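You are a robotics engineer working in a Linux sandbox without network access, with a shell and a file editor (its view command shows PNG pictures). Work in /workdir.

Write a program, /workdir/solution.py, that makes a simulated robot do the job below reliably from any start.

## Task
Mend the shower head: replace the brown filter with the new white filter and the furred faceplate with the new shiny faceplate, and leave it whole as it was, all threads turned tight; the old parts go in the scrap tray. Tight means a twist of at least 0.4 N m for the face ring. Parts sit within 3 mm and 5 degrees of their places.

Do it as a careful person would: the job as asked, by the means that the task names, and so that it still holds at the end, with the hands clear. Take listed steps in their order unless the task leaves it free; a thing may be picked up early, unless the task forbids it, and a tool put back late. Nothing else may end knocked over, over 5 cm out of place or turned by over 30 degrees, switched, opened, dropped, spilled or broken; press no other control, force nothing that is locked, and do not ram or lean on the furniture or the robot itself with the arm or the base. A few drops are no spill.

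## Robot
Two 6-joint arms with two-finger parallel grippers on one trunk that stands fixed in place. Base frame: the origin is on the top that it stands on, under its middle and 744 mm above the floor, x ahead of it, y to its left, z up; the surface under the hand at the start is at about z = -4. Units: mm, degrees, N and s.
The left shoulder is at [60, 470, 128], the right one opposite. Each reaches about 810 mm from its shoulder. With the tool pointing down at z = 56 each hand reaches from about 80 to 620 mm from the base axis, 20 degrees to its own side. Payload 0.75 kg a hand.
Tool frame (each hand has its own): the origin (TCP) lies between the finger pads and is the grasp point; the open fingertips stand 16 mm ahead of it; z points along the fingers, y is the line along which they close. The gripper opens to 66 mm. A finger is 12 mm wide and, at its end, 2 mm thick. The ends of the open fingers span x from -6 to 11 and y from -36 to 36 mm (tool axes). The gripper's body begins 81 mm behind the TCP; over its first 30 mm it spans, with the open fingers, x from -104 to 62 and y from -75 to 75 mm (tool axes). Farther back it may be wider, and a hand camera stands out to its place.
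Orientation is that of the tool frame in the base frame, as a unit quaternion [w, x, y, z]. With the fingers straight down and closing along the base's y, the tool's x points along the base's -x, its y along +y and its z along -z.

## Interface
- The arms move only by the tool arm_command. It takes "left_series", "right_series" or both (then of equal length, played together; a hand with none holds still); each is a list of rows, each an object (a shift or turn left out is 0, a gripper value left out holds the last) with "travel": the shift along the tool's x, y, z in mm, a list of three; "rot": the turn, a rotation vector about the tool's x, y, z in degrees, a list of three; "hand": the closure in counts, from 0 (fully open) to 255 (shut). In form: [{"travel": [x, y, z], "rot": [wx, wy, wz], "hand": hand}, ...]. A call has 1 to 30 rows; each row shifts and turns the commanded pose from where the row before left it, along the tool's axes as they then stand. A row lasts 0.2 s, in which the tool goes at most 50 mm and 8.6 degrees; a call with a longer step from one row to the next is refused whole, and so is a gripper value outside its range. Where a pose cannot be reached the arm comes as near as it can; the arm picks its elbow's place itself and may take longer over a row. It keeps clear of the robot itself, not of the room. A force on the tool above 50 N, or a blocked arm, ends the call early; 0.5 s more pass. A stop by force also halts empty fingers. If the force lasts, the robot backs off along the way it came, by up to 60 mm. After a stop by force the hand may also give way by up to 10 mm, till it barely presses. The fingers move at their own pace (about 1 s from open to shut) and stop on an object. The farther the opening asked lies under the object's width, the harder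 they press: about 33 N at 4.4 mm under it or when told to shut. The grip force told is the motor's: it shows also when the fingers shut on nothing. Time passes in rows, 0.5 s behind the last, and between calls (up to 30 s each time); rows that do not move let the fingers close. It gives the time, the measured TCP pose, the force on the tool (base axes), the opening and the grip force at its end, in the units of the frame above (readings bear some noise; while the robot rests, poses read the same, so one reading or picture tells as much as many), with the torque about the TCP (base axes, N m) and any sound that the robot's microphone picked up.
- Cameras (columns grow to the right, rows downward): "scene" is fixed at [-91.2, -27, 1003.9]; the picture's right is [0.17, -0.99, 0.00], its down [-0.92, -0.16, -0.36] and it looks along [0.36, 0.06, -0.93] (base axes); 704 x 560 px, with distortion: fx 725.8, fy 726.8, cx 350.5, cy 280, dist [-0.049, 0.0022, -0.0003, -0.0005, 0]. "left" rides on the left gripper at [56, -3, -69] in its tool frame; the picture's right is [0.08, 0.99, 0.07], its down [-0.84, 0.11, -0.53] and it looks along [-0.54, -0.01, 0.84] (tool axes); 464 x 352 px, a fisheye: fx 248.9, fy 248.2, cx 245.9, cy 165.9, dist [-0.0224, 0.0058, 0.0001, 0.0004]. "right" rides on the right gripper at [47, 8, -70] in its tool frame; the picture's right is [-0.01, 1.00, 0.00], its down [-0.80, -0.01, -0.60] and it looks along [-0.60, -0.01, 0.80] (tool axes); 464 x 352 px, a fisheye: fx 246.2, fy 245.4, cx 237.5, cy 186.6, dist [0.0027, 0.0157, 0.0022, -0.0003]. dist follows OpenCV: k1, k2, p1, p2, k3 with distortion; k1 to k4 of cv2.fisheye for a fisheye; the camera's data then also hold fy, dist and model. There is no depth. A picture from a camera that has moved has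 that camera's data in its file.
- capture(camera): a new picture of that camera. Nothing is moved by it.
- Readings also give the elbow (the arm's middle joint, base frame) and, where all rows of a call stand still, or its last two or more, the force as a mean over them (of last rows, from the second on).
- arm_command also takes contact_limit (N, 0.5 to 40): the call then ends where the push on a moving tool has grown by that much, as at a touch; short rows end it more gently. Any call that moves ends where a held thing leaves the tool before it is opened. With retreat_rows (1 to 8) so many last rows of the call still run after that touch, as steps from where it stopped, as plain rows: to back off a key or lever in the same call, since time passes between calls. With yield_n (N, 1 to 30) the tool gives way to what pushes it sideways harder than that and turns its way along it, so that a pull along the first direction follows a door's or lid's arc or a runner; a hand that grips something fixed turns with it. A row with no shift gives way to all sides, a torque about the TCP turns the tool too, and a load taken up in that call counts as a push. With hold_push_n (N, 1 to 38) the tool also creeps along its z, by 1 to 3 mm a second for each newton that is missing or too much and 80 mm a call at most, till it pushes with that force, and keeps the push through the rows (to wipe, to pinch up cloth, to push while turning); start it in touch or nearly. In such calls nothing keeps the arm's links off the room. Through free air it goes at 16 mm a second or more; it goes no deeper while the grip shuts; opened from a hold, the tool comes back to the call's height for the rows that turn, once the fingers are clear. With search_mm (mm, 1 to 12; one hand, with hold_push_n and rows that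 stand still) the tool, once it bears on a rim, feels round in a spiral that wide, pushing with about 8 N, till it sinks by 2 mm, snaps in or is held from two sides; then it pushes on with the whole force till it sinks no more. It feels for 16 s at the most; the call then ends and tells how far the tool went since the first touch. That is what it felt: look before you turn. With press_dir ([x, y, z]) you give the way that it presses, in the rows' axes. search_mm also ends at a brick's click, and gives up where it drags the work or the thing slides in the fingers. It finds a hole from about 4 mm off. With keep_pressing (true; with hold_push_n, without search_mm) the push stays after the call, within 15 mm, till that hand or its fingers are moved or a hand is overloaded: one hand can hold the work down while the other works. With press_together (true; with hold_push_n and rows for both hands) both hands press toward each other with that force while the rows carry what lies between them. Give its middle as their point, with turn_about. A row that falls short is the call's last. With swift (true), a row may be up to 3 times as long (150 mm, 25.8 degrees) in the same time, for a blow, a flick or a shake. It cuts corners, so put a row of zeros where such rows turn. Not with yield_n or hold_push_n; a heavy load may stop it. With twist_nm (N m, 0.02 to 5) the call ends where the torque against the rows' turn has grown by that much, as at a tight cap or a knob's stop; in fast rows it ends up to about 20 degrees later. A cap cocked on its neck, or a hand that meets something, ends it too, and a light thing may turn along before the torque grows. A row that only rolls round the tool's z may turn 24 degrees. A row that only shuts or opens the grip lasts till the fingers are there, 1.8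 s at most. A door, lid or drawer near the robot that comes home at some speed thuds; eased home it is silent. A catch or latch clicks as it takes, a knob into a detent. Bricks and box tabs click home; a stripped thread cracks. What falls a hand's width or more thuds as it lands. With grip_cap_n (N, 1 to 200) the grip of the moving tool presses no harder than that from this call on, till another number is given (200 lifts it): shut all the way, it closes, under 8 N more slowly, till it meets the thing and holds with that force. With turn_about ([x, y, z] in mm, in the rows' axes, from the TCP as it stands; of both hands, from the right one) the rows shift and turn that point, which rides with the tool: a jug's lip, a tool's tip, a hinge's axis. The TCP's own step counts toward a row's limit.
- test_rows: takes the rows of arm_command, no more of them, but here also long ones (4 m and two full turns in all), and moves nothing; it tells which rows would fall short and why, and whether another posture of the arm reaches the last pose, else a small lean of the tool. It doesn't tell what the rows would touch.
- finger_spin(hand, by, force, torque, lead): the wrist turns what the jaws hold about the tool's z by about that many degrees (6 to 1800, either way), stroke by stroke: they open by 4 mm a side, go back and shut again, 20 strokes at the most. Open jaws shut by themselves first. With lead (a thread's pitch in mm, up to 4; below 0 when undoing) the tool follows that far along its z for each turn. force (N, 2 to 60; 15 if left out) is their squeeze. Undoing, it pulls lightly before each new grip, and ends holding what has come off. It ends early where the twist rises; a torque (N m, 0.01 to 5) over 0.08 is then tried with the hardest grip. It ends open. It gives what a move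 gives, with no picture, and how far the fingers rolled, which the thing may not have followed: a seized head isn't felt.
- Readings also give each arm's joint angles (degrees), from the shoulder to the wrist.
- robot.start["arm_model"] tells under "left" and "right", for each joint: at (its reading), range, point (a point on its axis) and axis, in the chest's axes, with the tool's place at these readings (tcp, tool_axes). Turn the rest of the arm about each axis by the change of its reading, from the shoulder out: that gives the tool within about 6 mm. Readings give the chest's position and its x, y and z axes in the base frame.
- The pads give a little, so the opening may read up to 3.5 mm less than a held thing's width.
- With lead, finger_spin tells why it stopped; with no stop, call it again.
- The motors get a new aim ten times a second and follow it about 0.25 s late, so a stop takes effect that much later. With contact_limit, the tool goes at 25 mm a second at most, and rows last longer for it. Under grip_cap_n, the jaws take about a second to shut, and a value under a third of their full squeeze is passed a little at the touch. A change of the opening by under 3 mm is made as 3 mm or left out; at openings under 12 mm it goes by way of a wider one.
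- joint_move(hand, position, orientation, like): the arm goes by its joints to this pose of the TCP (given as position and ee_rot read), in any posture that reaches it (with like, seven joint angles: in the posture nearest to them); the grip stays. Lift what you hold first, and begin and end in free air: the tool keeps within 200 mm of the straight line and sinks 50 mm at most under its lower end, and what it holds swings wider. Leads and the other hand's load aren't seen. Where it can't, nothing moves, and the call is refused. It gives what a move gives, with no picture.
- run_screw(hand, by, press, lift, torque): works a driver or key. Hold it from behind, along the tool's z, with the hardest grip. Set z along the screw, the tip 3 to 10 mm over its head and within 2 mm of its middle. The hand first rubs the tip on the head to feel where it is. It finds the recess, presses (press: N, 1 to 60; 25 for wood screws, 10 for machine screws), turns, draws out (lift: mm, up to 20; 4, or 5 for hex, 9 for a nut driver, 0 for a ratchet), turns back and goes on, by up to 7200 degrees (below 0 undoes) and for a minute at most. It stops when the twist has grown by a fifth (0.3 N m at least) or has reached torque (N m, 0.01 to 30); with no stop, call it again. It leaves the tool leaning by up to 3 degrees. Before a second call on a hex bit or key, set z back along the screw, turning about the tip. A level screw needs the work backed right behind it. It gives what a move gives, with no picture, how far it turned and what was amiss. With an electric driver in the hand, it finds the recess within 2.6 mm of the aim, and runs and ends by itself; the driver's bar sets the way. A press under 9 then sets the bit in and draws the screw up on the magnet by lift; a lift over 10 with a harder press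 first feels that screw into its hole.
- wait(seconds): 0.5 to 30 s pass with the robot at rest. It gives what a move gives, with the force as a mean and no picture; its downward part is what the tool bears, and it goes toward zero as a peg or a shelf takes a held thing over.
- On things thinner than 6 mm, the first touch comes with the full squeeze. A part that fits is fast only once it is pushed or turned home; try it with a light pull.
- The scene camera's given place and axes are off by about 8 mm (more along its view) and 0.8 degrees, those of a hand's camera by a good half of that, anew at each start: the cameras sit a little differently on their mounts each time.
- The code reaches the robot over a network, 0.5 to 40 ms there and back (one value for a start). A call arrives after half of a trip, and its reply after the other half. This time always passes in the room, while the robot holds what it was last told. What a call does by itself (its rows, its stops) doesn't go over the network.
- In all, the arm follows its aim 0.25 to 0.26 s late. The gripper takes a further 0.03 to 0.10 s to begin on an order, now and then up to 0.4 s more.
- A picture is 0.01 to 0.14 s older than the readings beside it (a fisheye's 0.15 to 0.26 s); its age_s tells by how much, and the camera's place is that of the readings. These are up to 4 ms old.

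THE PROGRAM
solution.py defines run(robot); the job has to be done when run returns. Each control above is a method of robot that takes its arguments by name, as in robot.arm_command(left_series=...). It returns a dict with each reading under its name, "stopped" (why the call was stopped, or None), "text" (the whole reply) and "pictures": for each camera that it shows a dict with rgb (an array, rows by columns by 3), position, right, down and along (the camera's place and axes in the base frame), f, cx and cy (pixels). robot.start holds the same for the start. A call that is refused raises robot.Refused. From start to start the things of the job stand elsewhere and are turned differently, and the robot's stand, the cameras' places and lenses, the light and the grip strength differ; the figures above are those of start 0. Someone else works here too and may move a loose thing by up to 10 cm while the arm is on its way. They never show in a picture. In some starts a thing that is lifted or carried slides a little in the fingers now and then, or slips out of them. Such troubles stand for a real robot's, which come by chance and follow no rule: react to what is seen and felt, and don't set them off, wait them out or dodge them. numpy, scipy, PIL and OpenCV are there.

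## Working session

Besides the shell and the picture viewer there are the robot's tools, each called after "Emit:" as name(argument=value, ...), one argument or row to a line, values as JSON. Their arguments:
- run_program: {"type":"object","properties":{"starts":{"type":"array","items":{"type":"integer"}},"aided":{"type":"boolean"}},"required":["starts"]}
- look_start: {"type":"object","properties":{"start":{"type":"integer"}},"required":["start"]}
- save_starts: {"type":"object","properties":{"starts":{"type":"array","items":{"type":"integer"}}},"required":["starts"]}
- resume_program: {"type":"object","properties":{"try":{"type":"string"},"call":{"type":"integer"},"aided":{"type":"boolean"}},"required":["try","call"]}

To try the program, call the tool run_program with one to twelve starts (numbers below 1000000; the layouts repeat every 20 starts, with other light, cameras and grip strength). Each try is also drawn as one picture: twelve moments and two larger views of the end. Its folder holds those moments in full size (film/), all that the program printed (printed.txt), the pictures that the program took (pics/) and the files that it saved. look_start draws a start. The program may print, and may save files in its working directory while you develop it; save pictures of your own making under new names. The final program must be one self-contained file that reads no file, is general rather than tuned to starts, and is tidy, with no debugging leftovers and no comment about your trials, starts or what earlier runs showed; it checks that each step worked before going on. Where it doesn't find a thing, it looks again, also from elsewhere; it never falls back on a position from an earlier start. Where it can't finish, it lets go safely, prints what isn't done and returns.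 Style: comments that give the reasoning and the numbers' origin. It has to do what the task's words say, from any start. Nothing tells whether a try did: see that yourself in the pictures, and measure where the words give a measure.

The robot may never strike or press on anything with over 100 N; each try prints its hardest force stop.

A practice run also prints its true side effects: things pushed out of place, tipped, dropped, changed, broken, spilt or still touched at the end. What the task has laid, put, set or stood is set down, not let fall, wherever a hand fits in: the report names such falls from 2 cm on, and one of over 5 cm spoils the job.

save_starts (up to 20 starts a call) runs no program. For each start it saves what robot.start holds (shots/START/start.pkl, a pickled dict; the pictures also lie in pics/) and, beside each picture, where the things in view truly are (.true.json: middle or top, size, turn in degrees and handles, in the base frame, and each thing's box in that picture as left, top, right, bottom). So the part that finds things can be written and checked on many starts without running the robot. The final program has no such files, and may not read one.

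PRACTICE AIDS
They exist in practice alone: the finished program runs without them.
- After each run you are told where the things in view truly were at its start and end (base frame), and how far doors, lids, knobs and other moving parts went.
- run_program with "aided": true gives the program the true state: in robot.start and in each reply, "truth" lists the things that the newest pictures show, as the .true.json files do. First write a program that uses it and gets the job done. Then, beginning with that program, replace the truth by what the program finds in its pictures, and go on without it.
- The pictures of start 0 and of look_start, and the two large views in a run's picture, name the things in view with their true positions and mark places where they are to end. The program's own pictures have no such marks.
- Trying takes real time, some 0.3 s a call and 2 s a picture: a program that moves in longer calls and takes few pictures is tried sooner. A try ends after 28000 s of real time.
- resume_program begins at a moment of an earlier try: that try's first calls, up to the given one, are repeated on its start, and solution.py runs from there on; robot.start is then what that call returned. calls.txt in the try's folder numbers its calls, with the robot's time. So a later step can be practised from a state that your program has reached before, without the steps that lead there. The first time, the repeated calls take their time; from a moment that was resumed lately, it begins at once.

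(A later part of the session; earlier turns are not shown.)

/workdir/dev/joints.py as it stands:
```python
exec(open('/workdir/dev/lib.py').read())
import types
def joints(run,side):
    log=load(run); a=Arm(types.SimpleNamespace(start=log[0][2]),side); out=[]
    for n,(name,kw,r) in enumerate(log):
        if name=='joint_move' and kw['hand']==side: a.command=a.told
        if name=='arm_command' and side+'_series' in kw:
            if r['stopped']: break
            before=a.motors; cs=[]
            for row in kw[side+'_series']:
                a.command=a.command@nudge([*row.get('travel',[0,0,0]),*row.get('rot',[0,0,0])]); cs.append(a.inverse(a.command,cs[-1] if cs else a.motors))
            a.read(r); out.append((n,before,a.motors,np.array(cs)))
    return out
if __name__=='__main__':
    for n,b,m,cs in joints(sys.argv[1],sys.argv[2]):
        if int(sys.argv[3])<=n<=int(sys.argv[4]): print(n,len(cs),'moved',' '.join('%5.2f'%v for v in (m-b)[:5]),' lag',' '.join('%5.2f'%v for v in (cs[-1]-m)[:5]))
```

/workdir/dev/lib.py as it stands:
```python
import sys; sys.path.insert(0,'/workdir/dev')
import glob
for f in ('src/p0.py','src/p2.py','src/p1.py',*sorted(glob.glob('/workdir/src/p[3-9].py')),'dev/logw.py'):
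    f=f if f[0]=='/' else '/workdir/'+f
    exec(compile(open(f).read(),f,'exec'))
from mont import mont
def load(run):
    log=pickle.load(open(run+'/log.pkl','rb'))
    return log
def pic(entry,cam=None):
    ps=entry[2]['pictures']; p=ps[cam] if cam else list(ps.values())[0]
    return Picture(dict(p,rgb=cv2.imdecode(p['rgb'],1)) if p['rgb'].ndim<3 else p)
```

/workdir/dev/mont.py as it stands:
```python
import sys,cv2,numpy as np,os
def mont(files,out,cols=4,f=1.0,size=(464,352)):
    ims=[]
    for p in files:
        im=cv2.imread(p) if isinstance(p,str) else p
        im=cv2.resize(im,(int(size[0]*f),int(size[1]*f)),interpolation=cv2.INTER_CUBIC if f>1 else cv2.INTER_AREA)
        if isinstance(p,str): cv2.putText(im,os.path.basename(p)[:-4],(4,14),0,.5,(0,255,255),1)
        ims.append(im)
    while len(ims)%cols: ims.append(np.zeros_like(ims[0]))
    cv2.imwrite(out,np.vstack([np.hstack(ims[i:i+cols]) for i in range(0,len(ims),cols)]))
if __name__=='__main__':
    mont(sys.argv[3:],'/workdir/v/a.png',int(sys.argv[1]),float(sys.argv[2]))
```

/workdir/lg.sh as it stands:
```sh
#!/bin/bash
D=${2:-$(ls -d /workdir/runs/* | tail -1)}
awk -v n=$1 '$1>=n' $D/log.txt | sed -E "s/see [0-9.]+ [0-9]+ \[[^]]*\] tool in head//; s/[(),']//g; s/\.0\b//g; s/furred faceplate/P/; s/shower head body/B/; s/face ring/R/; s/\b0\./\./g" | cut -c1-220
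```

Emit:
run_program(
  starts=[1,2,3,4],
  aided=true,
)

```text
start 1: the program ran to its end; ended at 441 s after 198 calls; force stops 0; side effects: sh body is still touched; picture: runs/013_start1/film.png
truly, at the start (base frame, mm): white filter middle [258.0, -183.0, 16.0], turned -73.0 degrees; shiny faceplate middle [276.0, -79.0, 0.0], turned 134.0 degrees; face ring middle [183.0, -72.0, 76.0], turned -86.0 degrees; furred faceplate middle [183.0, -72.0, 86.0], turned -86.0 degrees; scrap top [216.0, 146.0, -5.0], turned -90.0 degrees; leaflet middle [435.0, -48.0, 123.0], turned -90.0 degrees; shower head body middle [183.0, -72.0, 38.0], turned -86.0 degrees; scrap tray middle [216.0, 146.0, 6.0], turned -90.0 degrees
truly, at the end (base frame, mm): white filter middle [258.0, -183.0, 16.0], turned -73.0 degrees; shiny faceplate middle [276.0, -79.0, 0.0], turned 134.0 degrees; face ring middle [118.0, -193.0, -2.0], turned -59.0 degrees; brown filter middle [183.0, -71.0, 65.0], turned -83.0 degrees; furred faceplate middle [218.0, 183.0, 4.0], turned -86.0 degrees; scrap top [216.0, 146.0, -5.0], turned -90.0 degrees; shower head body middle [183.0, -71.0, 38.0], turned -83.0 degrees; scrap tray middle [216.0, 146.0, 6.0], turned -90.0 degrees; leaflet middle [435.0, -48.0, 123.0], turned -90.0 degrees
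the fingers missed the brown filter

start 2: the program ran to its end; ended at 865 s after 428 calls; force stops 0; side effects: none; picture: runs/013_start2/film.png
truly, at the start (base frame, mm): white filter middle [226.0, -263.0, 18.0], turned 164.0 degrees; shiny faceplate middle [170.0, -346.0, 2.0], turned 48.0 degrees; face ring middle [223.0, -14.0, 81.0], turned -87.0 degrees; furred faceplate middle [223.0, -14.0, 91.0], turned -87.0 degrees; scrap top [75.0, 242.0, -4.0], turned -102.0 degrees; shower head body middle [223.0, -14.0, 41.0], turned -87.0 degrees; leaflet middle [428.0, -43.0, 124.0], turned -99.0 degrees; scrap tray middle [75.0, 242.0, 6.0], turned -102.0 degrees
truly, at the end (base frame, mm): white filter middle [223.0, -14.0, 69.0], turned 180.0 degrees; shiny faceplate middle [222.0, -14.0, 91.0], turned 66.0 degrees; face ring middle [223.0, -14.0, 81.0], turned 52.0 degrees; brown filter middle [69.0, 204.0, 22.0], turned -92.0 degrees; furred faceplate middle [84.0, 277.0, 6.0], turned -96.0 degrees; scrap top [75.0, 242.0, -4.0], turned -102.0 degrees; scrap tray middle [75.0, 242.0, 6.0], turned -102.0 degrees; leaflet middle [428.0, -43.0, 124.0], turned -99.0 degrees; shower head body middle [223.0, -14.0, 41.0], turned -90.0 degrees

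start 3: the program ran to its end; ended at 1067 s after 536 calls; force stops 0; side effects: none; picture: runs/013_start3/film.png
truly, at the start (base frame, mm): white filter middle [233.0, -111.0, 28.0], turned -14.0 degrees; shiny faceplate middle [208.0, -194.0, 10.0], turned -124.0 degrees; face ring middle [322.0, 56.0, 94.0], turned -98.0 degrees; furred faceplate middle [322.0, 56.0, 106.0], turned -98.0 degrees; scrap top [213.0, 215.0, 4.0], turned -126.0 degrees; shower head body middle [322.0, 56.0, 52.0], turned -98.0 degrees; scrap tray middle [213.0, 215.0, 14.0], turned -126.0 degrees; leaflet middle [514.0, -49.0, 130.0], turned -93.0 degrees
truly, at the end (base frame, mm): shiny faceplate middle [322.0, 57.0, 106.0], turned -119.0 degrees; face ring middle [322.0, 56.0, 94.0], turned -14.0 degrees; brown filter middle [191.0, 187.0, 32.0], turned -97.0 degrees; furred faceplate middle [235.0, 242.0, 14.0], turned -160.0 degrees; scrap top [214.0, 214.0, 4.0], turned -126.0 degrees; scrap tray middle [214.0, 214.0, 14.0], turned -126.0 degrees; shower head body middle [322.0, 56.0, 52.0], turned -101.0 degrees; leaflet middle [514.0, -49.0, 130.0], turned -93.0 degrees

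start 4: the program ran to its end; ended at 931 s after 466 calls; force stops 0; side effects: none; picture: runs/013_start4/film.png
truly, at the start (base frame, mm): white filter middle [326.0, -212.0, 17.0], turned -136.0 degrees; shiny faceplate middle [241.0, 31.0, 1.0], turned 150.0 degrees; face ring middle [348.0, 50.0, 80.0], turned -87.0 degrees; furred faceplate middle [348.0, 50.0, 91.0], turned -87.0 degrees; scrap top [228.0, 256.0, -4.0], turned -70.0 degrees; shower head body middle [348.0, 50.0, 40.0], turned -87.0 degrees; scrap tray middle [228.0, 256.0, 6.0], turned -70.0 degrees; leaflet middle [583.0, 70.0, 134.0], turned -88.0 degrees
truly, at the end (base frame, mm): shiny faceplate middle [348.0, 50.0, 91.0], turned 117.0 degrees; face ring middle [348.0, 50.0, 80.0], turned 103.0 degrees; brown filter middle [245.0, 221.0, 22.0], turned -65.0 degrees; furred faceplate middle [220.0, 289.0, 5.0], turned -127.0 degrees; scrap top [229.0, 256.0, -4.0], turned -70.0 degrees; scrap tray middle [229.0, 256.0, 6.0], turned -70.0 degrees; shower head body middle [348.0, 50.0, 40.0], turned -90.0 degrees
```

```bash
cd /workdir; ./lg.sh 180 runs/013_start1; for s in 2 3 4; do echo == $s; ./lg.sh 0 runs/013_start$s | grep -vE " see |closed|truth|undo|spot|candidate|fingers" | cut -d' ' -f2- | tr '\n' '|'; echo; done
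```

```text
180 see brown filter .89 25 [ .2 -.08 .31 . -.03]
182 see brown filter .86 24 [-.3 -.19 -.02 . -.02]
194 closed brown filter 12.36
194 TROUBLE the fingers missed the brown filter
198 truth [white filter [258 -183 16] -73 0 shiny faceplate [276 -79 0] 134 0 R [118 -193 -2] -59 0 P [218 183 4] -86 0 leaflet [435 -48 123] -90 0 B [183 -71 38] -83 1 scrap tray [216 146 6] -90 0 brown filter [183 -71 
== 2
calib [.9 .96 .96 .91 .89 .89 .93 .88 .93] [ 1.01 .47 -.02 -2.78 -.39 .83] [220.83 -13.57 -11.82] .963 22.67|calib [.92 .93 .94 .85 .91 .96 .88 .91 .9 ] [ .64 .23 .55 -.86 -1.55 1.64] [222.7 -15.02 -11.06] .962 37.27|tray [ 89.09 239.18] 78.69 [182.39 113.26]|tray [ 77.37 242.53] 77.47 [181.14 138.56]|trial [-.24 -.57 6.16]|down R 2 [2.14 1.08 2.5 ] [1.32 .23 9.14]|plan P .04 left .00|down P 2 [-.18 -1.92 .92] [-2.01 1.1 14.01]|pull plan 18.54|hold -2.60 [ 2.78 -1.53 -1.82 -.17 1. -.98] [ .09 -2.34 12.34]|pull 1 [ .19 .34 -.39] -7.25 [ 2.56 -1.25 -1.93]|pull 2 [.44 .39 3.57] -11.24 [ 2.58 -1.24 -1.92]|pull 3 [.4 .36 7.22] -12.18 [ 2.56 -1.16 -1.93]|pull 4 [ .86 .79 12.29] -12.27 [ 2.7 -1.04 -2.01]|pull 5 [ 1.33 1.2 20.76] -11.94 [ 2.64 -.83 -2.18]|pull 6 [ 1.2 1.41 28.33] -11.33 [ 2.57 -.9 -2.25]|down brown filter 6 [ .29 -3.87 -1.07] [ .96 -.57 11.39]|plan white filter .00 right .00|settle 15 [-.6 -1.28 4.21 .76 .04 -.34]|mouth white filter 0 [ .64 1.23 -8.34]|in [ .91 1.57 -3.09] [-2.48 -5.63 3.4 ]|SEATED white filter [ .07 1.26 -2.29 -. -.11]|home 3 [-.02 -.04 -.49] 4.79|home 12 [-.01 -.04 -.6 ] 16.22|home 22 [ .09 -.04 -.7 ] 24.81|home 32 [ .08 .05 -.72] 35.13|SEATED white filter [ .52 1.56 -2.72 -.03 -.12]|plan shiny faceplate 3.24 right .00|mouth shiny faceplate 0 [ .07 -.44 -7.79]|in [-.02 .22 -1.24] [-2.97 -7.29 4.59]|SEATED shiny faceplate [-.14 1.56 -1.33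 -.26 .03]|mouth R 0 [ .25 -.97 -5.83]|in [ .52 -.26 -3.36] [-.7 -1.5 3.19]|screw 1.63 .12|screw .75 .14|! arm_command 829.40 {stopped: stopped in row 20 right hand: the torque grew by the amount asked; the commanded pose is now the measured one stopped in row 20 right hand: the torque grew by the amount asked; the comm|screw .06 -.05|tight [.11 .41 .55 .58 .49 .32 .36 .4 .5 .6 .68 .69 .74 .8 .84 .88 .91]|SEATED R [ .04 .42 -.45 .48 .48]|DONE|
== 3
calib [.92 .99 .97 .93 .91 .93 .92 .9 .93] [ 1.09 .45 -.7 -3.01 .97 -2.63] [320.86 57.34 .09] 1.027 19.64|calib [.94 .94 .93 .9 .87 .92 .94 .96 .91] [-.9 -.42 .23 2.63 .41 .64] [320.4 57.43 -.22] 1.027 38.29|tray [212.53 218.35] 52.85 [168.78 124.64]|tray [211.75 215.84] 53.43 [167.68 123.83]|trial [ .3 -.18 6.18]|down R 6 [ .66 -.85 -1.43] [ .62 -.7 10.62]|plan P 12.95 left .00|down P 6 [ 1.12 -1.98 -.87] [-.24 1.93 15.82]|pull plan 13.52|hold -2.03 [ 2.17 -.72 -.37 .08 -.15 -.21] [ .56 .4 11.9 ]|pull 1 [-.55 .53 .09] -5.78 [ 2.17 -.72 -.47]|pull 2 [-.66 .59 7.79] -6.61 [ 2.17 -.71 -.46]|pull 3 [-.47 .55 15.4 ] -6.10 [ 2.17 -.71 -.46]|pull 4 [-.47 .3 23.62] -5.75 [ 2.17 -.71 -.46]|down brown filter 6 [ .25 -.9 -3.37] [ .97 -.94 6.99]|plan white filter 5.00 left 10.00|settle 15 [-.39 1.82 2.05 .93 -.59 -.27]|mouth white filter 0 [ .02 -.92 -5.96]|in [ .47 -.68 -3.61] [ 1.04 -2.23 3.65]|SEATED white filter [ .74 -.84 -2.64 .05 -.07]|home 3 [-.12 -.48 -.15] 4.95|home 12 [-.01 -.47 -.25] 14.78|home 22 [ .09 -.37 -.36] 25.54|home 32 [ .1 .02 -.44] 35.32|SEATED white filter [ .57 -.71 -2.42 .11 .03]|plan shiny faceplate 5.00 right 10.00|settle 15 [-.3 1.67 5.24 .43 -.98 .22]|mouth shiny faceplate 0 [ .14 .86 -1.47]|settle 15 [ .4 -.24 3.5 .23 -.56 -.02]|mouth shiny faceplate 1 [-.7 .62 -4.34]|in [ .24 1.01 -.21] [-1.69 -3.05 6.03]|SEATED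 shiny faceplate [-.48 .67 -1.16 -.22 .18]|settle 15 [-.61 1.28 2.09 .11 -.28 .01]|mouth R 0 [ .2 -.51 -6.06]|in [ .68 -3.57 7.43] [ .72 -1.28 8.7 ]|settle 15 [ .88 -.72 1.27 .23 -.48 -.03]|mouth R 1 [-.29 .25 -6.29]|in [-.7 -2.21 4.63] [ .52 -.83 6.36]|screw 8.04 .11|screw 4.70 .17|screw 2.81 .13|screw 1.60 .16|! arm_command 1021.20 {stopped: stopped in row 12 left hand: the torque grew by the amount asked; the commanded pose is now the measured one stopped in row 12 left hand: the torque grew by the amount asked; the comma|screw -.31 -.05|tight [.05 .51 .74 .77 .75 .7 .68 .65 .66 .63 .6 .25 .35 .39 .35 .46 .51 .65 .74 .75 .85 .88 .91]|stand .99 90 [ .67 .78 -.14]|SEATED R [ .2 -.24 .65 .07 .23]|DONE|
== 4
calib [.93 .98 .99 .93 .93 .96 .89 .9 .95] [-.79 .12 .73 2.25 -.82 1.78] [348.61 47.16 -10.7 ] .957 17.45|calib [.94 .97 .98 .96 .87 .94 .94 .89 .96] [-1.18 -.39 .48 1.03 2.17 -3.23] [345.03 47.23 -7.39] .958 42.83|tray [222.55 256.11] 110.56 [172.93 123.77]|tray [227.64 254.6 ] 109.65 [170.02 122.76]|trial [-.5 .36 6.97]|down R 6 [ 1.37 -1.88 -1.4 ] [ 1.56 -1.46 12.53]|plan P 6.39 left .00|down P 6 [ 1.58 -2.94 -2.21] [-.76 .5 14.85]|pull plan 13.08|hold -.49 [ .35 -.31 -1.54 -.05 .22 -.58] [-.89 -2.29 12.26]|pull 1 [.13 1.26 .17] -6.25 [ .43 -.32 -1.54]|pull 2 [-.16 1.24 7.25] -6.24 [ .43 -.32 -1.54]|pull 3 [ .08 1.03 15.54] -6.15 [ .35 -.32 -1.54]|pull 4 [ .01 .84 23.6 ] -6.17 [ .35 -.32 -1.54]|down brown filter 10 [ 3.27 -4.16 -3.71] [ .97 .79 13.19]|plan white filter 5.00 right 10.00|settle 15 [-.52 .53 5.38 -.05 .44 .21]|mouth white filter 0 [-1.01 -1.22 -7.93]|in [ .89 -.47 -2.91] [-1.05 -2.29 2.62]|SEATED white filter [ .42 .31 -2.51 .01 .12]|home 3 [.55 1.06 .6 ] 4.58|home 12 [.45 .86 .4 ] 12.63|home 22 [.45 .86 .28] 24.08|home 32 [ .47 1.15 -.03] 37.15|SEATED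 white filter [ .28 .27 -2.5 .01 .02]|plan shiny faceplate 2.67 left .00|settle 15 [ .46 -.83 .28 -.65 -.14 .15]|mouth shiny faceplate 0 [ .85 -1.5 -1.64]|mouth shiny faceplate 1 [ .11 -.32 -3.95]|in [ .49 -.05 -.63] [-.14 .27 4.06]|SEATED shiny faceplate [ .53 -.15 -1.18 -.03 .37]|mouth R 0 [ .34 .69 -5.9 ]|in [-.15 -.29 -1.52] [ 2.45 -4.12 10.47]|screw 3.71 .16|screw 2.04 .13|screw .68 .18|! arm_command 913.00 {stopped: stopped in row 25 left hand: the torque grew by the amount asked; the commanded pose is now the measured one stopped in row 25 left hand: the torque grew by the amount asked; the comman|screw -.21 -.08|tight [.12 .31 .63 .86 .91]|stand .96 77 [-1.11 .01 -.44]|SEATED R [ .19 -.02 .31 -.39 -.33]|DONE|
```

```bash
cd /workdir && grep -n "settle" runs/013_start4/log.txt; n=$(grep settle runs/013_start4/log.txt | head -1 | cut -d' ' -f1); python3 dev/joints.py runs/013_start4 right $((n-24)) $((n+1)); python3 dev/mont.py 4 1.05 runs/013_start*/room.png
```

```text
63:274 settle 15 [-0.52 0.53 5.38 -0.05 0.44 0.21]
86:338 settle 15 [ 0.46 -0.83 0.28 -0.65 -0.14 0.15]
250 8 moved -0.12  0.13 -0.14  0.21 -0.03  lag  0.02 -0.42 -0.31 -0.34 -0.07
251 6 moved -0.00 -0.00  0.00 -0.00  0.00  lag  0.02 -0.42 -0.31 -0.34 -0.07
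252 12 moved  0.05 -10.05 -15.70 -0.15 25.89  lag -0.12 -1.35 -1.06 -0.13 -0.04
253 18 moved 16.70 50.12 -75.22 -0.32 22.61  lag  0.22 -0.81 -0.66  0.04 -0.24
255 6 moved  0.00  2.93 -2.35  0.38  2.08  lag  0.25 -0.90 -0.34  0.03 -0.61
257 5 moved -0.03 -1.22  6.66 -0.21 -5.16  lag  0.27 -2.57  0.28 -0.14 -0.37
259 3 moved  0.07 -0.13  0.11 -0.07  0.34  lag  0.25 -2.08 -0.72  0.13 -0.15
260 3 moved  0.03 -0.17  0.26  0.08 -0.57  lag  0.27 -2.18 -0.49 -0.11 -0.10
261 3 moved -0.01 -0.05  0.17  0.00 -0.12  lag  0.26 -2.25 -0.39 -0.03 -0.06
262 3 moved  0.00  0.00  0.00  0.00  0.00  lag  0.31 -2.33 -0.26 -0.03 -0.16
263 3 moved  0.11 -0.15  0.31 -0.12 -0.10  lag  0.26 -2.22 -0.59  0.10  0.00
264 3 moved  0.00 -0.32  0.55  0.04 -0.81  lag -0.07 -2.05 -0.78 -0.07  0.31
265 3 moved -0.28 -0.46  0.72  0.03 -0.27  lag -0.20 -1.83 -1.03 -0.06  0.36
266 3 moved  0.15 -0.11  0.20  0.08 -0.15  lag  0.35 -2.10 -0.49 -0.10 -0.25
267 3 moved  0.00  0.00 -0.00 -0.00  0.00  lag  0.30 -2.20 -0.26 -0.03 -0.43
268 3 moved  0.00  0.00  0.00  0.00  0.00  lag  0.36 -2.26 -0.25 -0.03 -0.50
269 3 moved  0.14  0.01 -0.17 -0.10 -0.19  lag  0.27 -2.33 -0.09  0.08 -0.36
270 3 moved -0.22 -0.26  0.37  0.19 -0.07  lag -0.22 -2.03 -0.65 -0.21  0.19
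271 3 moved  0.11 -0.09  0.35 -0.18 -0.31  lag  0.25 -2.04 -0.61  0.15  0.14
272 3 moved -0.01 -0.14  0.26  0.04 -0.28  lag  0.30 -2.01 -0.57 -0.06  0.15
273 3 moved  0.02 -0.05  0.18 -0.04  0.02  lag  0.33 -2.09 -0.44  0.01 -0.12
274 3 moved -0.00 -0.04  0.10  0.00 -0.06  lag  0.41 -2.13 -0.36 -0.03 -0.44
275 5 moved -0.01  0.36  0.67  0.33 -0.14  lag -0.37 -0.82 -0.02  0.24 -0.67
```

View /workdir/v/a.png

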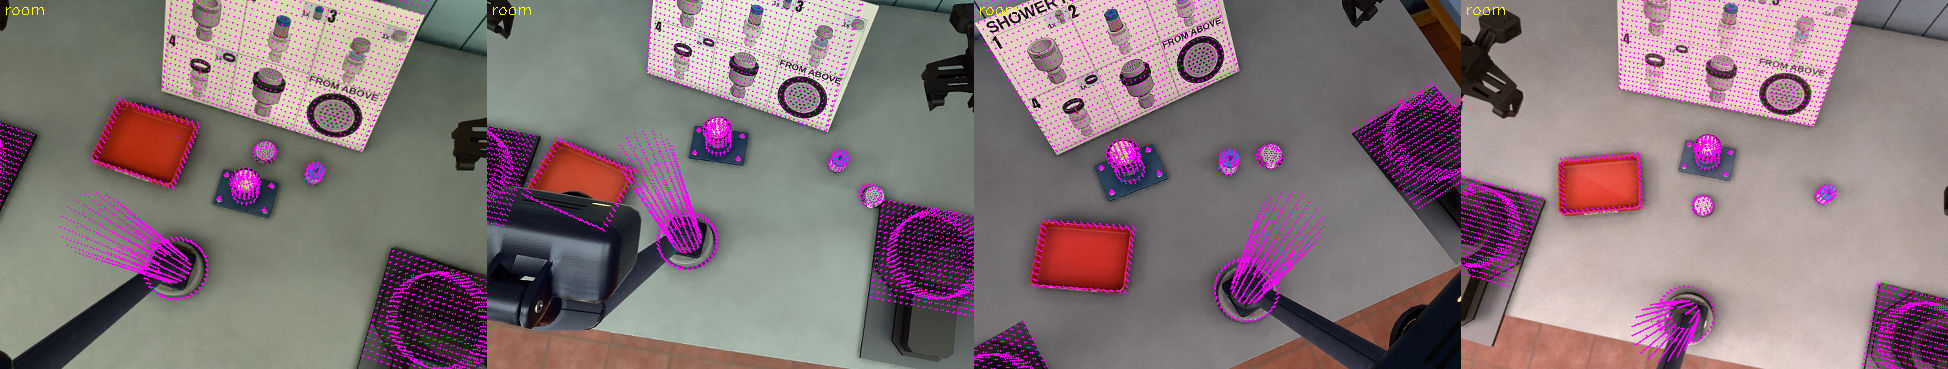

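```bash
cd /workdir && ls && wc -l src/*.py dev/*.py && cat mk.sh && cat src/p0.py src/p1.py
```

```text
dev
lg.sh
mk.sh
pics
runs
shots
solution.py
src
start0
v
    59 src/p0.py
   222 src/p1.py
   370 src/p2.py
    39 src/p3.py
   305 src/p4.py
   247 src/p5.py
    10 dev/aid.py
    43 dev/base.py
    10 dev/crop.py
    22 dev/e1.py
    39 dev/e2.py
    46 dev/e3.py
    14 dev/e4.py
    12 dev/e5.py
    17 dev/e6.py
    10 dev/ed.py
    67 dev/fit0.py
    47 dev/fit1.py
    27 dev/fit2.py
    39 dev/fit3.py
    17 dev/hull.py
    16 dev/joints.py
    29 dev/kin.py
    12 dev/lib.py
    47 dev/logw.py
    12 dev/mont.py
   382 dev/p4_old.py
    13 dev/scale.py
    19 dev/stiff.py
    18 dev/t1.py
    12 dev/t2.py
     9 dev/tq.py
    84 dev/vis0.py
  2315 total
#!/bin/bash
cd /workdir; cat src/p0.py src/p2.py src/p1.py src/p[3-9].py dev/logw.py "$@" > solution.py
from typing import NamedTuple

import cv2
import numpy as np
from scipy import ndimage
from scipy.optimize import least_squares
from scipy.spatial import cKDTree
from scipy.spatial.transform import Rotation

inv = np.linalg.inv
norm = np.linalg.norm
UP = np.array([0.0, 0.0, 1.0])
FINGERS_DOWN = np.diag([-1.0, 1.0, -1.0])


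def rot(vector):
    """Rotation matrix of a rotation vector in degrees."""
    return cv2.Rodrigues(np.radians(np.asarray(vector, float)))[0]


def rotvec(matrix):
    return np.degrees(Rotation.from_matrix(matrix).as_rotvec())


def frame(axes=np.eye(3), origin=(0, 0, 0)):
    pose = np.eye(4)
    pose[:3, :3], pose[:3, 3] = axes, origin
    return pose


def shift(vector):
    return frame(origin=vector)


def nudge(six):
    """Pose of a shift and a rotation vector."""
    return frame(rot(six[3:6]), six[:3])


def apply(pose, points):
    return np.asarray(points, float) @ pose[:3, :3].T + pose[:3, 3]


def apart(goal, pose):
    """Shift and turn, in base axes, that lead from pose to goal."""
    return np.r_[goal[:3, 3] - pose[:3, 3], rotvec(goal[:3, :3] @ pose[:3, :3].T)]


def unit(vector):
    return vector / (norm(vector, axis=-1, keepdims=True) + 1e-12)


def bearing(vector):
    return np.degrees(np.arctan2(vector[1], vector[0]))


def eased(count):
    """Shares of a way in so many steps, slow at both ends."""
    return (1 - np.cos(np.pi * np.arange(1, count + 1) / count)) / 2


class Trouble(Exception):
    """A step did not work."""


class Arm:
    JOINTS = [0, 1, 3, 4, 5, 6]
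    STIFFNESS = np.array([0.75, 4.45, 3.75, 0.35, 1.3, 0.18])
    FRICTION = np.array([0.29, 0.7, 0.46, 0.15, 0.1, 0.37])
    SAG = np.array([0, -1.0, -0.5, 0.07, 0, 0])

    def __init__(self, robot, side):
        self.robot, self.side = robot, side
        model = robot.start["arm_model"][side]
        chest = np.array(robot.start["chest position"])
        self.q_model = np.array(model["at"])[self.JOINTS]
        self.limits = np.array(model["range"])[self.JOINTS]
        self.points = np.array(model["point"])[self.JOINTS] + chest
        self.axes = unit(np.array(model["axis"])[self.JOINTS])
        self.tool_model = frame(Rotation.from_matrix(np.transpose(model["tool_axes"])).as_matrix(), model["tcp"] + chest)
        self.shoulder = self.points[1]
        self.bias = np.zeros(6)
        self.load = None
        self.sag, self.friction = self.SAG.copy(), self.FRICTION.copy()
        self.read(robot.start)
        self.command = self.told
        self.mount = inv(self.told) @ camera_pose(robot.start["pictures"][side])
        self.told_mount = self.mount

    def chain(self, q):
        """Tool pose and Jacobian (per degree) at the joint angles q."""
        link, axes, points = np.eye(4), [], []
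        for axis, point, turn in zip(self.axes, self.points, q - self.q_model):
            axes.append(link[:3, :3] @ axis)
            points.append(apply(link, point))
            turned = rot(axis * turn)
            link = link @ frame(turned, point - turned @ point)
        pose = link @ self.tool_model
        return pose, np.hstack([np.radians(np.cross(axes, pose[:3, 3] - points)), axes]).T

    def forward(self, q):
        return self.chain(q)[0]

    def inverse(self, goal, seed):
        """Joint angles near seed that reach goal, or None."""
        q = np.array(seed, float)
        for _ in range(25):
            pose, jacobian = self.chain(q)
            miss = apart(goal, pose)
            if np.abs(miss).max() < 1e-3:
                return q
            step = np.linalg.lstsq(jacobian, miss, rcond=None)[0]
            q += step * min(1, 20 / np.abs(step).max())
        return None

    def solve(self, goal, bend=26):
        out = goal[:3, 3] - 200 * goal[:3, 2] - self.shoulder
        q = np.array([bearing(out) * self.axes[0, 2], 20, 70, 0, 90, 0])
        q[5] = rotvec(self.forward(q)[:3, :3].T @ goal[:3, :3])[2] * (self.axes[5] @ self.tool_model[:3, 2])
        q = self.inverse(goal, q)
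        if q is not None:
            if np.cos(np.radians(q[3])) < 0:
                q[3:] = q[3:] * [1, -1, 1] + [180, 0, 180]
            q = self.inverse(goal, (q + 180) % 360 - 180)
        if q is None or (q < self.limits[:, 0] + 7).any() or (q > self.limits[:, 1] - 7).any() or q[2] < bend:
            return None
        return q

    def stance(self, position, lean=0.0, turn=0.0):
        heading = bearing(position - self.shoulder) + turn
        return frame(rot(UP * heading) @ rot([0, -lean, 0]) @ FINGERS_DOWN, position)

    def within_reach(self, pose):
        across = unit(np.cross(pose[:3, 3] - self.shoulder, UP))
        for lean in sorted(range(-45, 61, 3), key=abs):
            q = self.solve(frame(rot(across * lean) @ pose[:3, :3], pose[:3, 3]))
            if q is not None:
                return q
        raise Trouble(f"the {self.side} arm cannot reach {pose[:3, 3].round()}")

    def read(self, reply):
        self.reply = reply
        w, x, y, z = reply[self.side + "_ee_rot"]
        self.told = frame(Rotation.from_quat([x, y, z, w]).as_matrix(), reply[self.side + "_position"])
        angles = np.array(reply[self.side + "_joint angles"])[self.JOINTS]
        solved = self.inverse(self.told, angles)
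        self.motors = angles if solved is None else solved
        self.width = reply[self.side + "_grip_width"]
        self.force = np.array(reply.get(self.side + "_mean force", reply[self.side + "_wrist_force"]))
        self.twist = -np.dot(reply[self.side + "_torque"], self.told[:3, 2])
        return reply

    @property
    def q(self):
        return self.motors + self.bias

    @property
    def pose(self):
        return self.forward(self.q)

    def lag(self):
        aim = self.inverse(self.command, self.motors)
        return np.zeros(6) if aim is None else aim - self.motors

    def regain_command(self):
        reply = self.reply
        self.command = self.told
        self.read(self.robot.joint_move(hand=self.side, position=reply[self.side + "_position"],
                                        orientation=reply[self.side + "_ee_rot"], like=reply[self.side + "_joint angles"]))

    def play(self, poses, opening=None, rest=2, **options):
        rows = []
        for pose in poses:
            way = apart(pose, self.command)
            for remaining in range(int(max(norm(way[:3]) / 45, norm(way[3:]) / 8.3)) + 1, 0, -1):
                step = inv(self.command) @ pose
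                travel, turn = (step[:3, 3] / remaining).round(1), (rotvec(step[:3, :3]) / remaining).round(2)
                rows.append({"travel": travel.tolist(), "rot": turn.tolist()})
                self.command = self.command @ frame(rot(turn), travel)
        rows += [{"travel": [0, 0, 0]} for _ in range(rest)]
        if opening is not None:
            rows[0]["hand"] = int(np.clip(round(255 * (1 - opening / 66)), 0, 255))
        for chunk in np.array_split(rows, (len(rows) + 29) // 30):
            self.read(self.robot.arm_command(**{self.side + "_series": list(chunk)}, **options))
            stopped = self.reply["stopped"]
            if stopped:
                self.command = self.told
            if self.load and self.width < 8:
                raise Trouble(f"the {self.load.name} has left the fingers")
            if stopped and "torque grew" in stopped:
                return False
            if stopped:
                raise Trouble(stopped)
        return True

    def follow(self, path, free=True, boost=0.0):
        aim, sense, run, poses = self.q, np.zeros(6), np.zeros(6), []
        for q in path:
            move = np.where(np.abs(q - aim) > 0.03, q - aim, 0)
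            run = np.where(move * sense < 0, 0, run) + np.abs(move)
            aim, sense = aim + move, np.where(move, np.sign(move), sense)
            poses.append(self.forward(aim - self.bias + self.sag + sense * (self.friction + boost)))
        self.play(poses)
        if free:
            short = np.clip(aim - self.q, -0.4, 0.4) * (run > 1)
            self.sag += 0.25 * short
            self.friction = np.maximum(self.friction + 0.1 * short * sense, 0.05)

    def swing(self, q_goal, **options):
        miss = apart(self.forward(q_goal), self.pose)
        count = int(max(norm(miss[:3]) / 22, norm(miss[3:]) / 5, np.abs(q_goal - self.q).max() / 5)) + 2
        path = self.q + np.outer(eased(count), q_goal - self.q)
        for q, share in zip(path, eased(count)):
            pose, jacobian = self.chain(q)
            sag = max(self.pose[2, 3] + share * miss[2] - pose[2, 3], 0)
            q[1] += sag / jacobian[2, 1]
        return self.follow(path, **options)

    def glide(self, goal, step=6, **options):
        pose, q, path = self.pose, self.q, []
        miss = apart(goal, pose)
        for share in eased(int(max(norm(miss[:3]) / step, norm(miss[3:]) / 5)) + 2):
            q = self.inverse(frame(rot(miss[3:] * share) @ pose[:3, :3], pose[:3, 3] + miss[:3] * share), q)
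            if q is None:
                raise Trouble(f"the {self.side} arm cannot reach {goal[:3, 3].round()}")
            path.append(q)
        return self.follow(path, **options)

    def settle(self, goal, across=0.5, height=1.0, tries=16):
        allowed, boost = np.array([across, across, height, 1.0, 1.0, 3.0]), np.zeros(6)

        def worst(miss):
            return max(norm(miss[:2]), np.abs(miss[2:]).max())

        for i in range(tries):
            before = self.q
            pose, jacobian = self.chain(before)
            miss, jacobian = apart(goal, pose) / allowed, jacobian / allowed[:, None]
            if worst(miss) < 1:
                break
            for joints in ([0], [4], [1], [0, 4], [3, 4], [0, 1, 4], [0, 2, 4], [0, 1, 2, 4], list(range(6))):
                step = np.zeros(6)
                step[joints] = np.linalg.lstsq(jacobian[:, joints], miss, rcond=None)[0]
                if worst(miss - jacobian @ step) < 0.75:
                    break
            self.follow([before + step], boost=boost)
            boost = np.where(np.abs(self.q - before) < 0.03, np.minimum(boost + 0.06 * (step != 0), 0.3), boost / 2)
        if i > 12: LOG('   settle', i, apart(goal, self.pose))
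        return i

    def correct(self, offset):
        self.bias = self.bias + np.linalg.lstsq(self.chain(self.q)[1], np.r_[offset, 0, 0, 0], rcond=1e-3)[0]

    def press(self, newtons):
        torque = -newtons * np.degrees(self.chain(self.q)[1][2]) / 1000
        before, after = self.lag(), self.sag + torque / self.STIFFNESS
        after[1] += self.friction[1] * np.sign(torque[1])
        count = int(2 * np.abs(after - before).max()) + 2
        return self.play([self.forward(self.motors + before + share * (after - before)) for share in eased(count)])

    def roll(self, degrees, pace, lead=0.0, **options):
        count = int(abs(degrees) / pace) + 1
        step = np.array([0, 0, lead * degrees / 360, 0, 0, degrees]) / count
        return self.play([self.command @ nudge(step * (i + 1)) for i in range(count)], **options)

    def grip(self, opening, **options):
        if abs(opening - self.width) > 1:
            self.play([], opening=opening, rest=int(abs(opening - self.width) / 12) + 4, **options)

    def shut(self):
        self.grip(0, grip_cap_n=10)
        self.grip(0, grip_cap_n=200)

    def look(self):
        picture = Picture(self.robot.capture(camera=self.side)["pictures"][self.side])
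        motors = self.inverse(picture.pose @ inv(self.told_mount), self.motors)
        if motors is not None:
            self.motors = motors
        picture.pose = self.pose @ self.mount
        picture.mask_fingers(inv(self.mount), self.width)
        return picture
```

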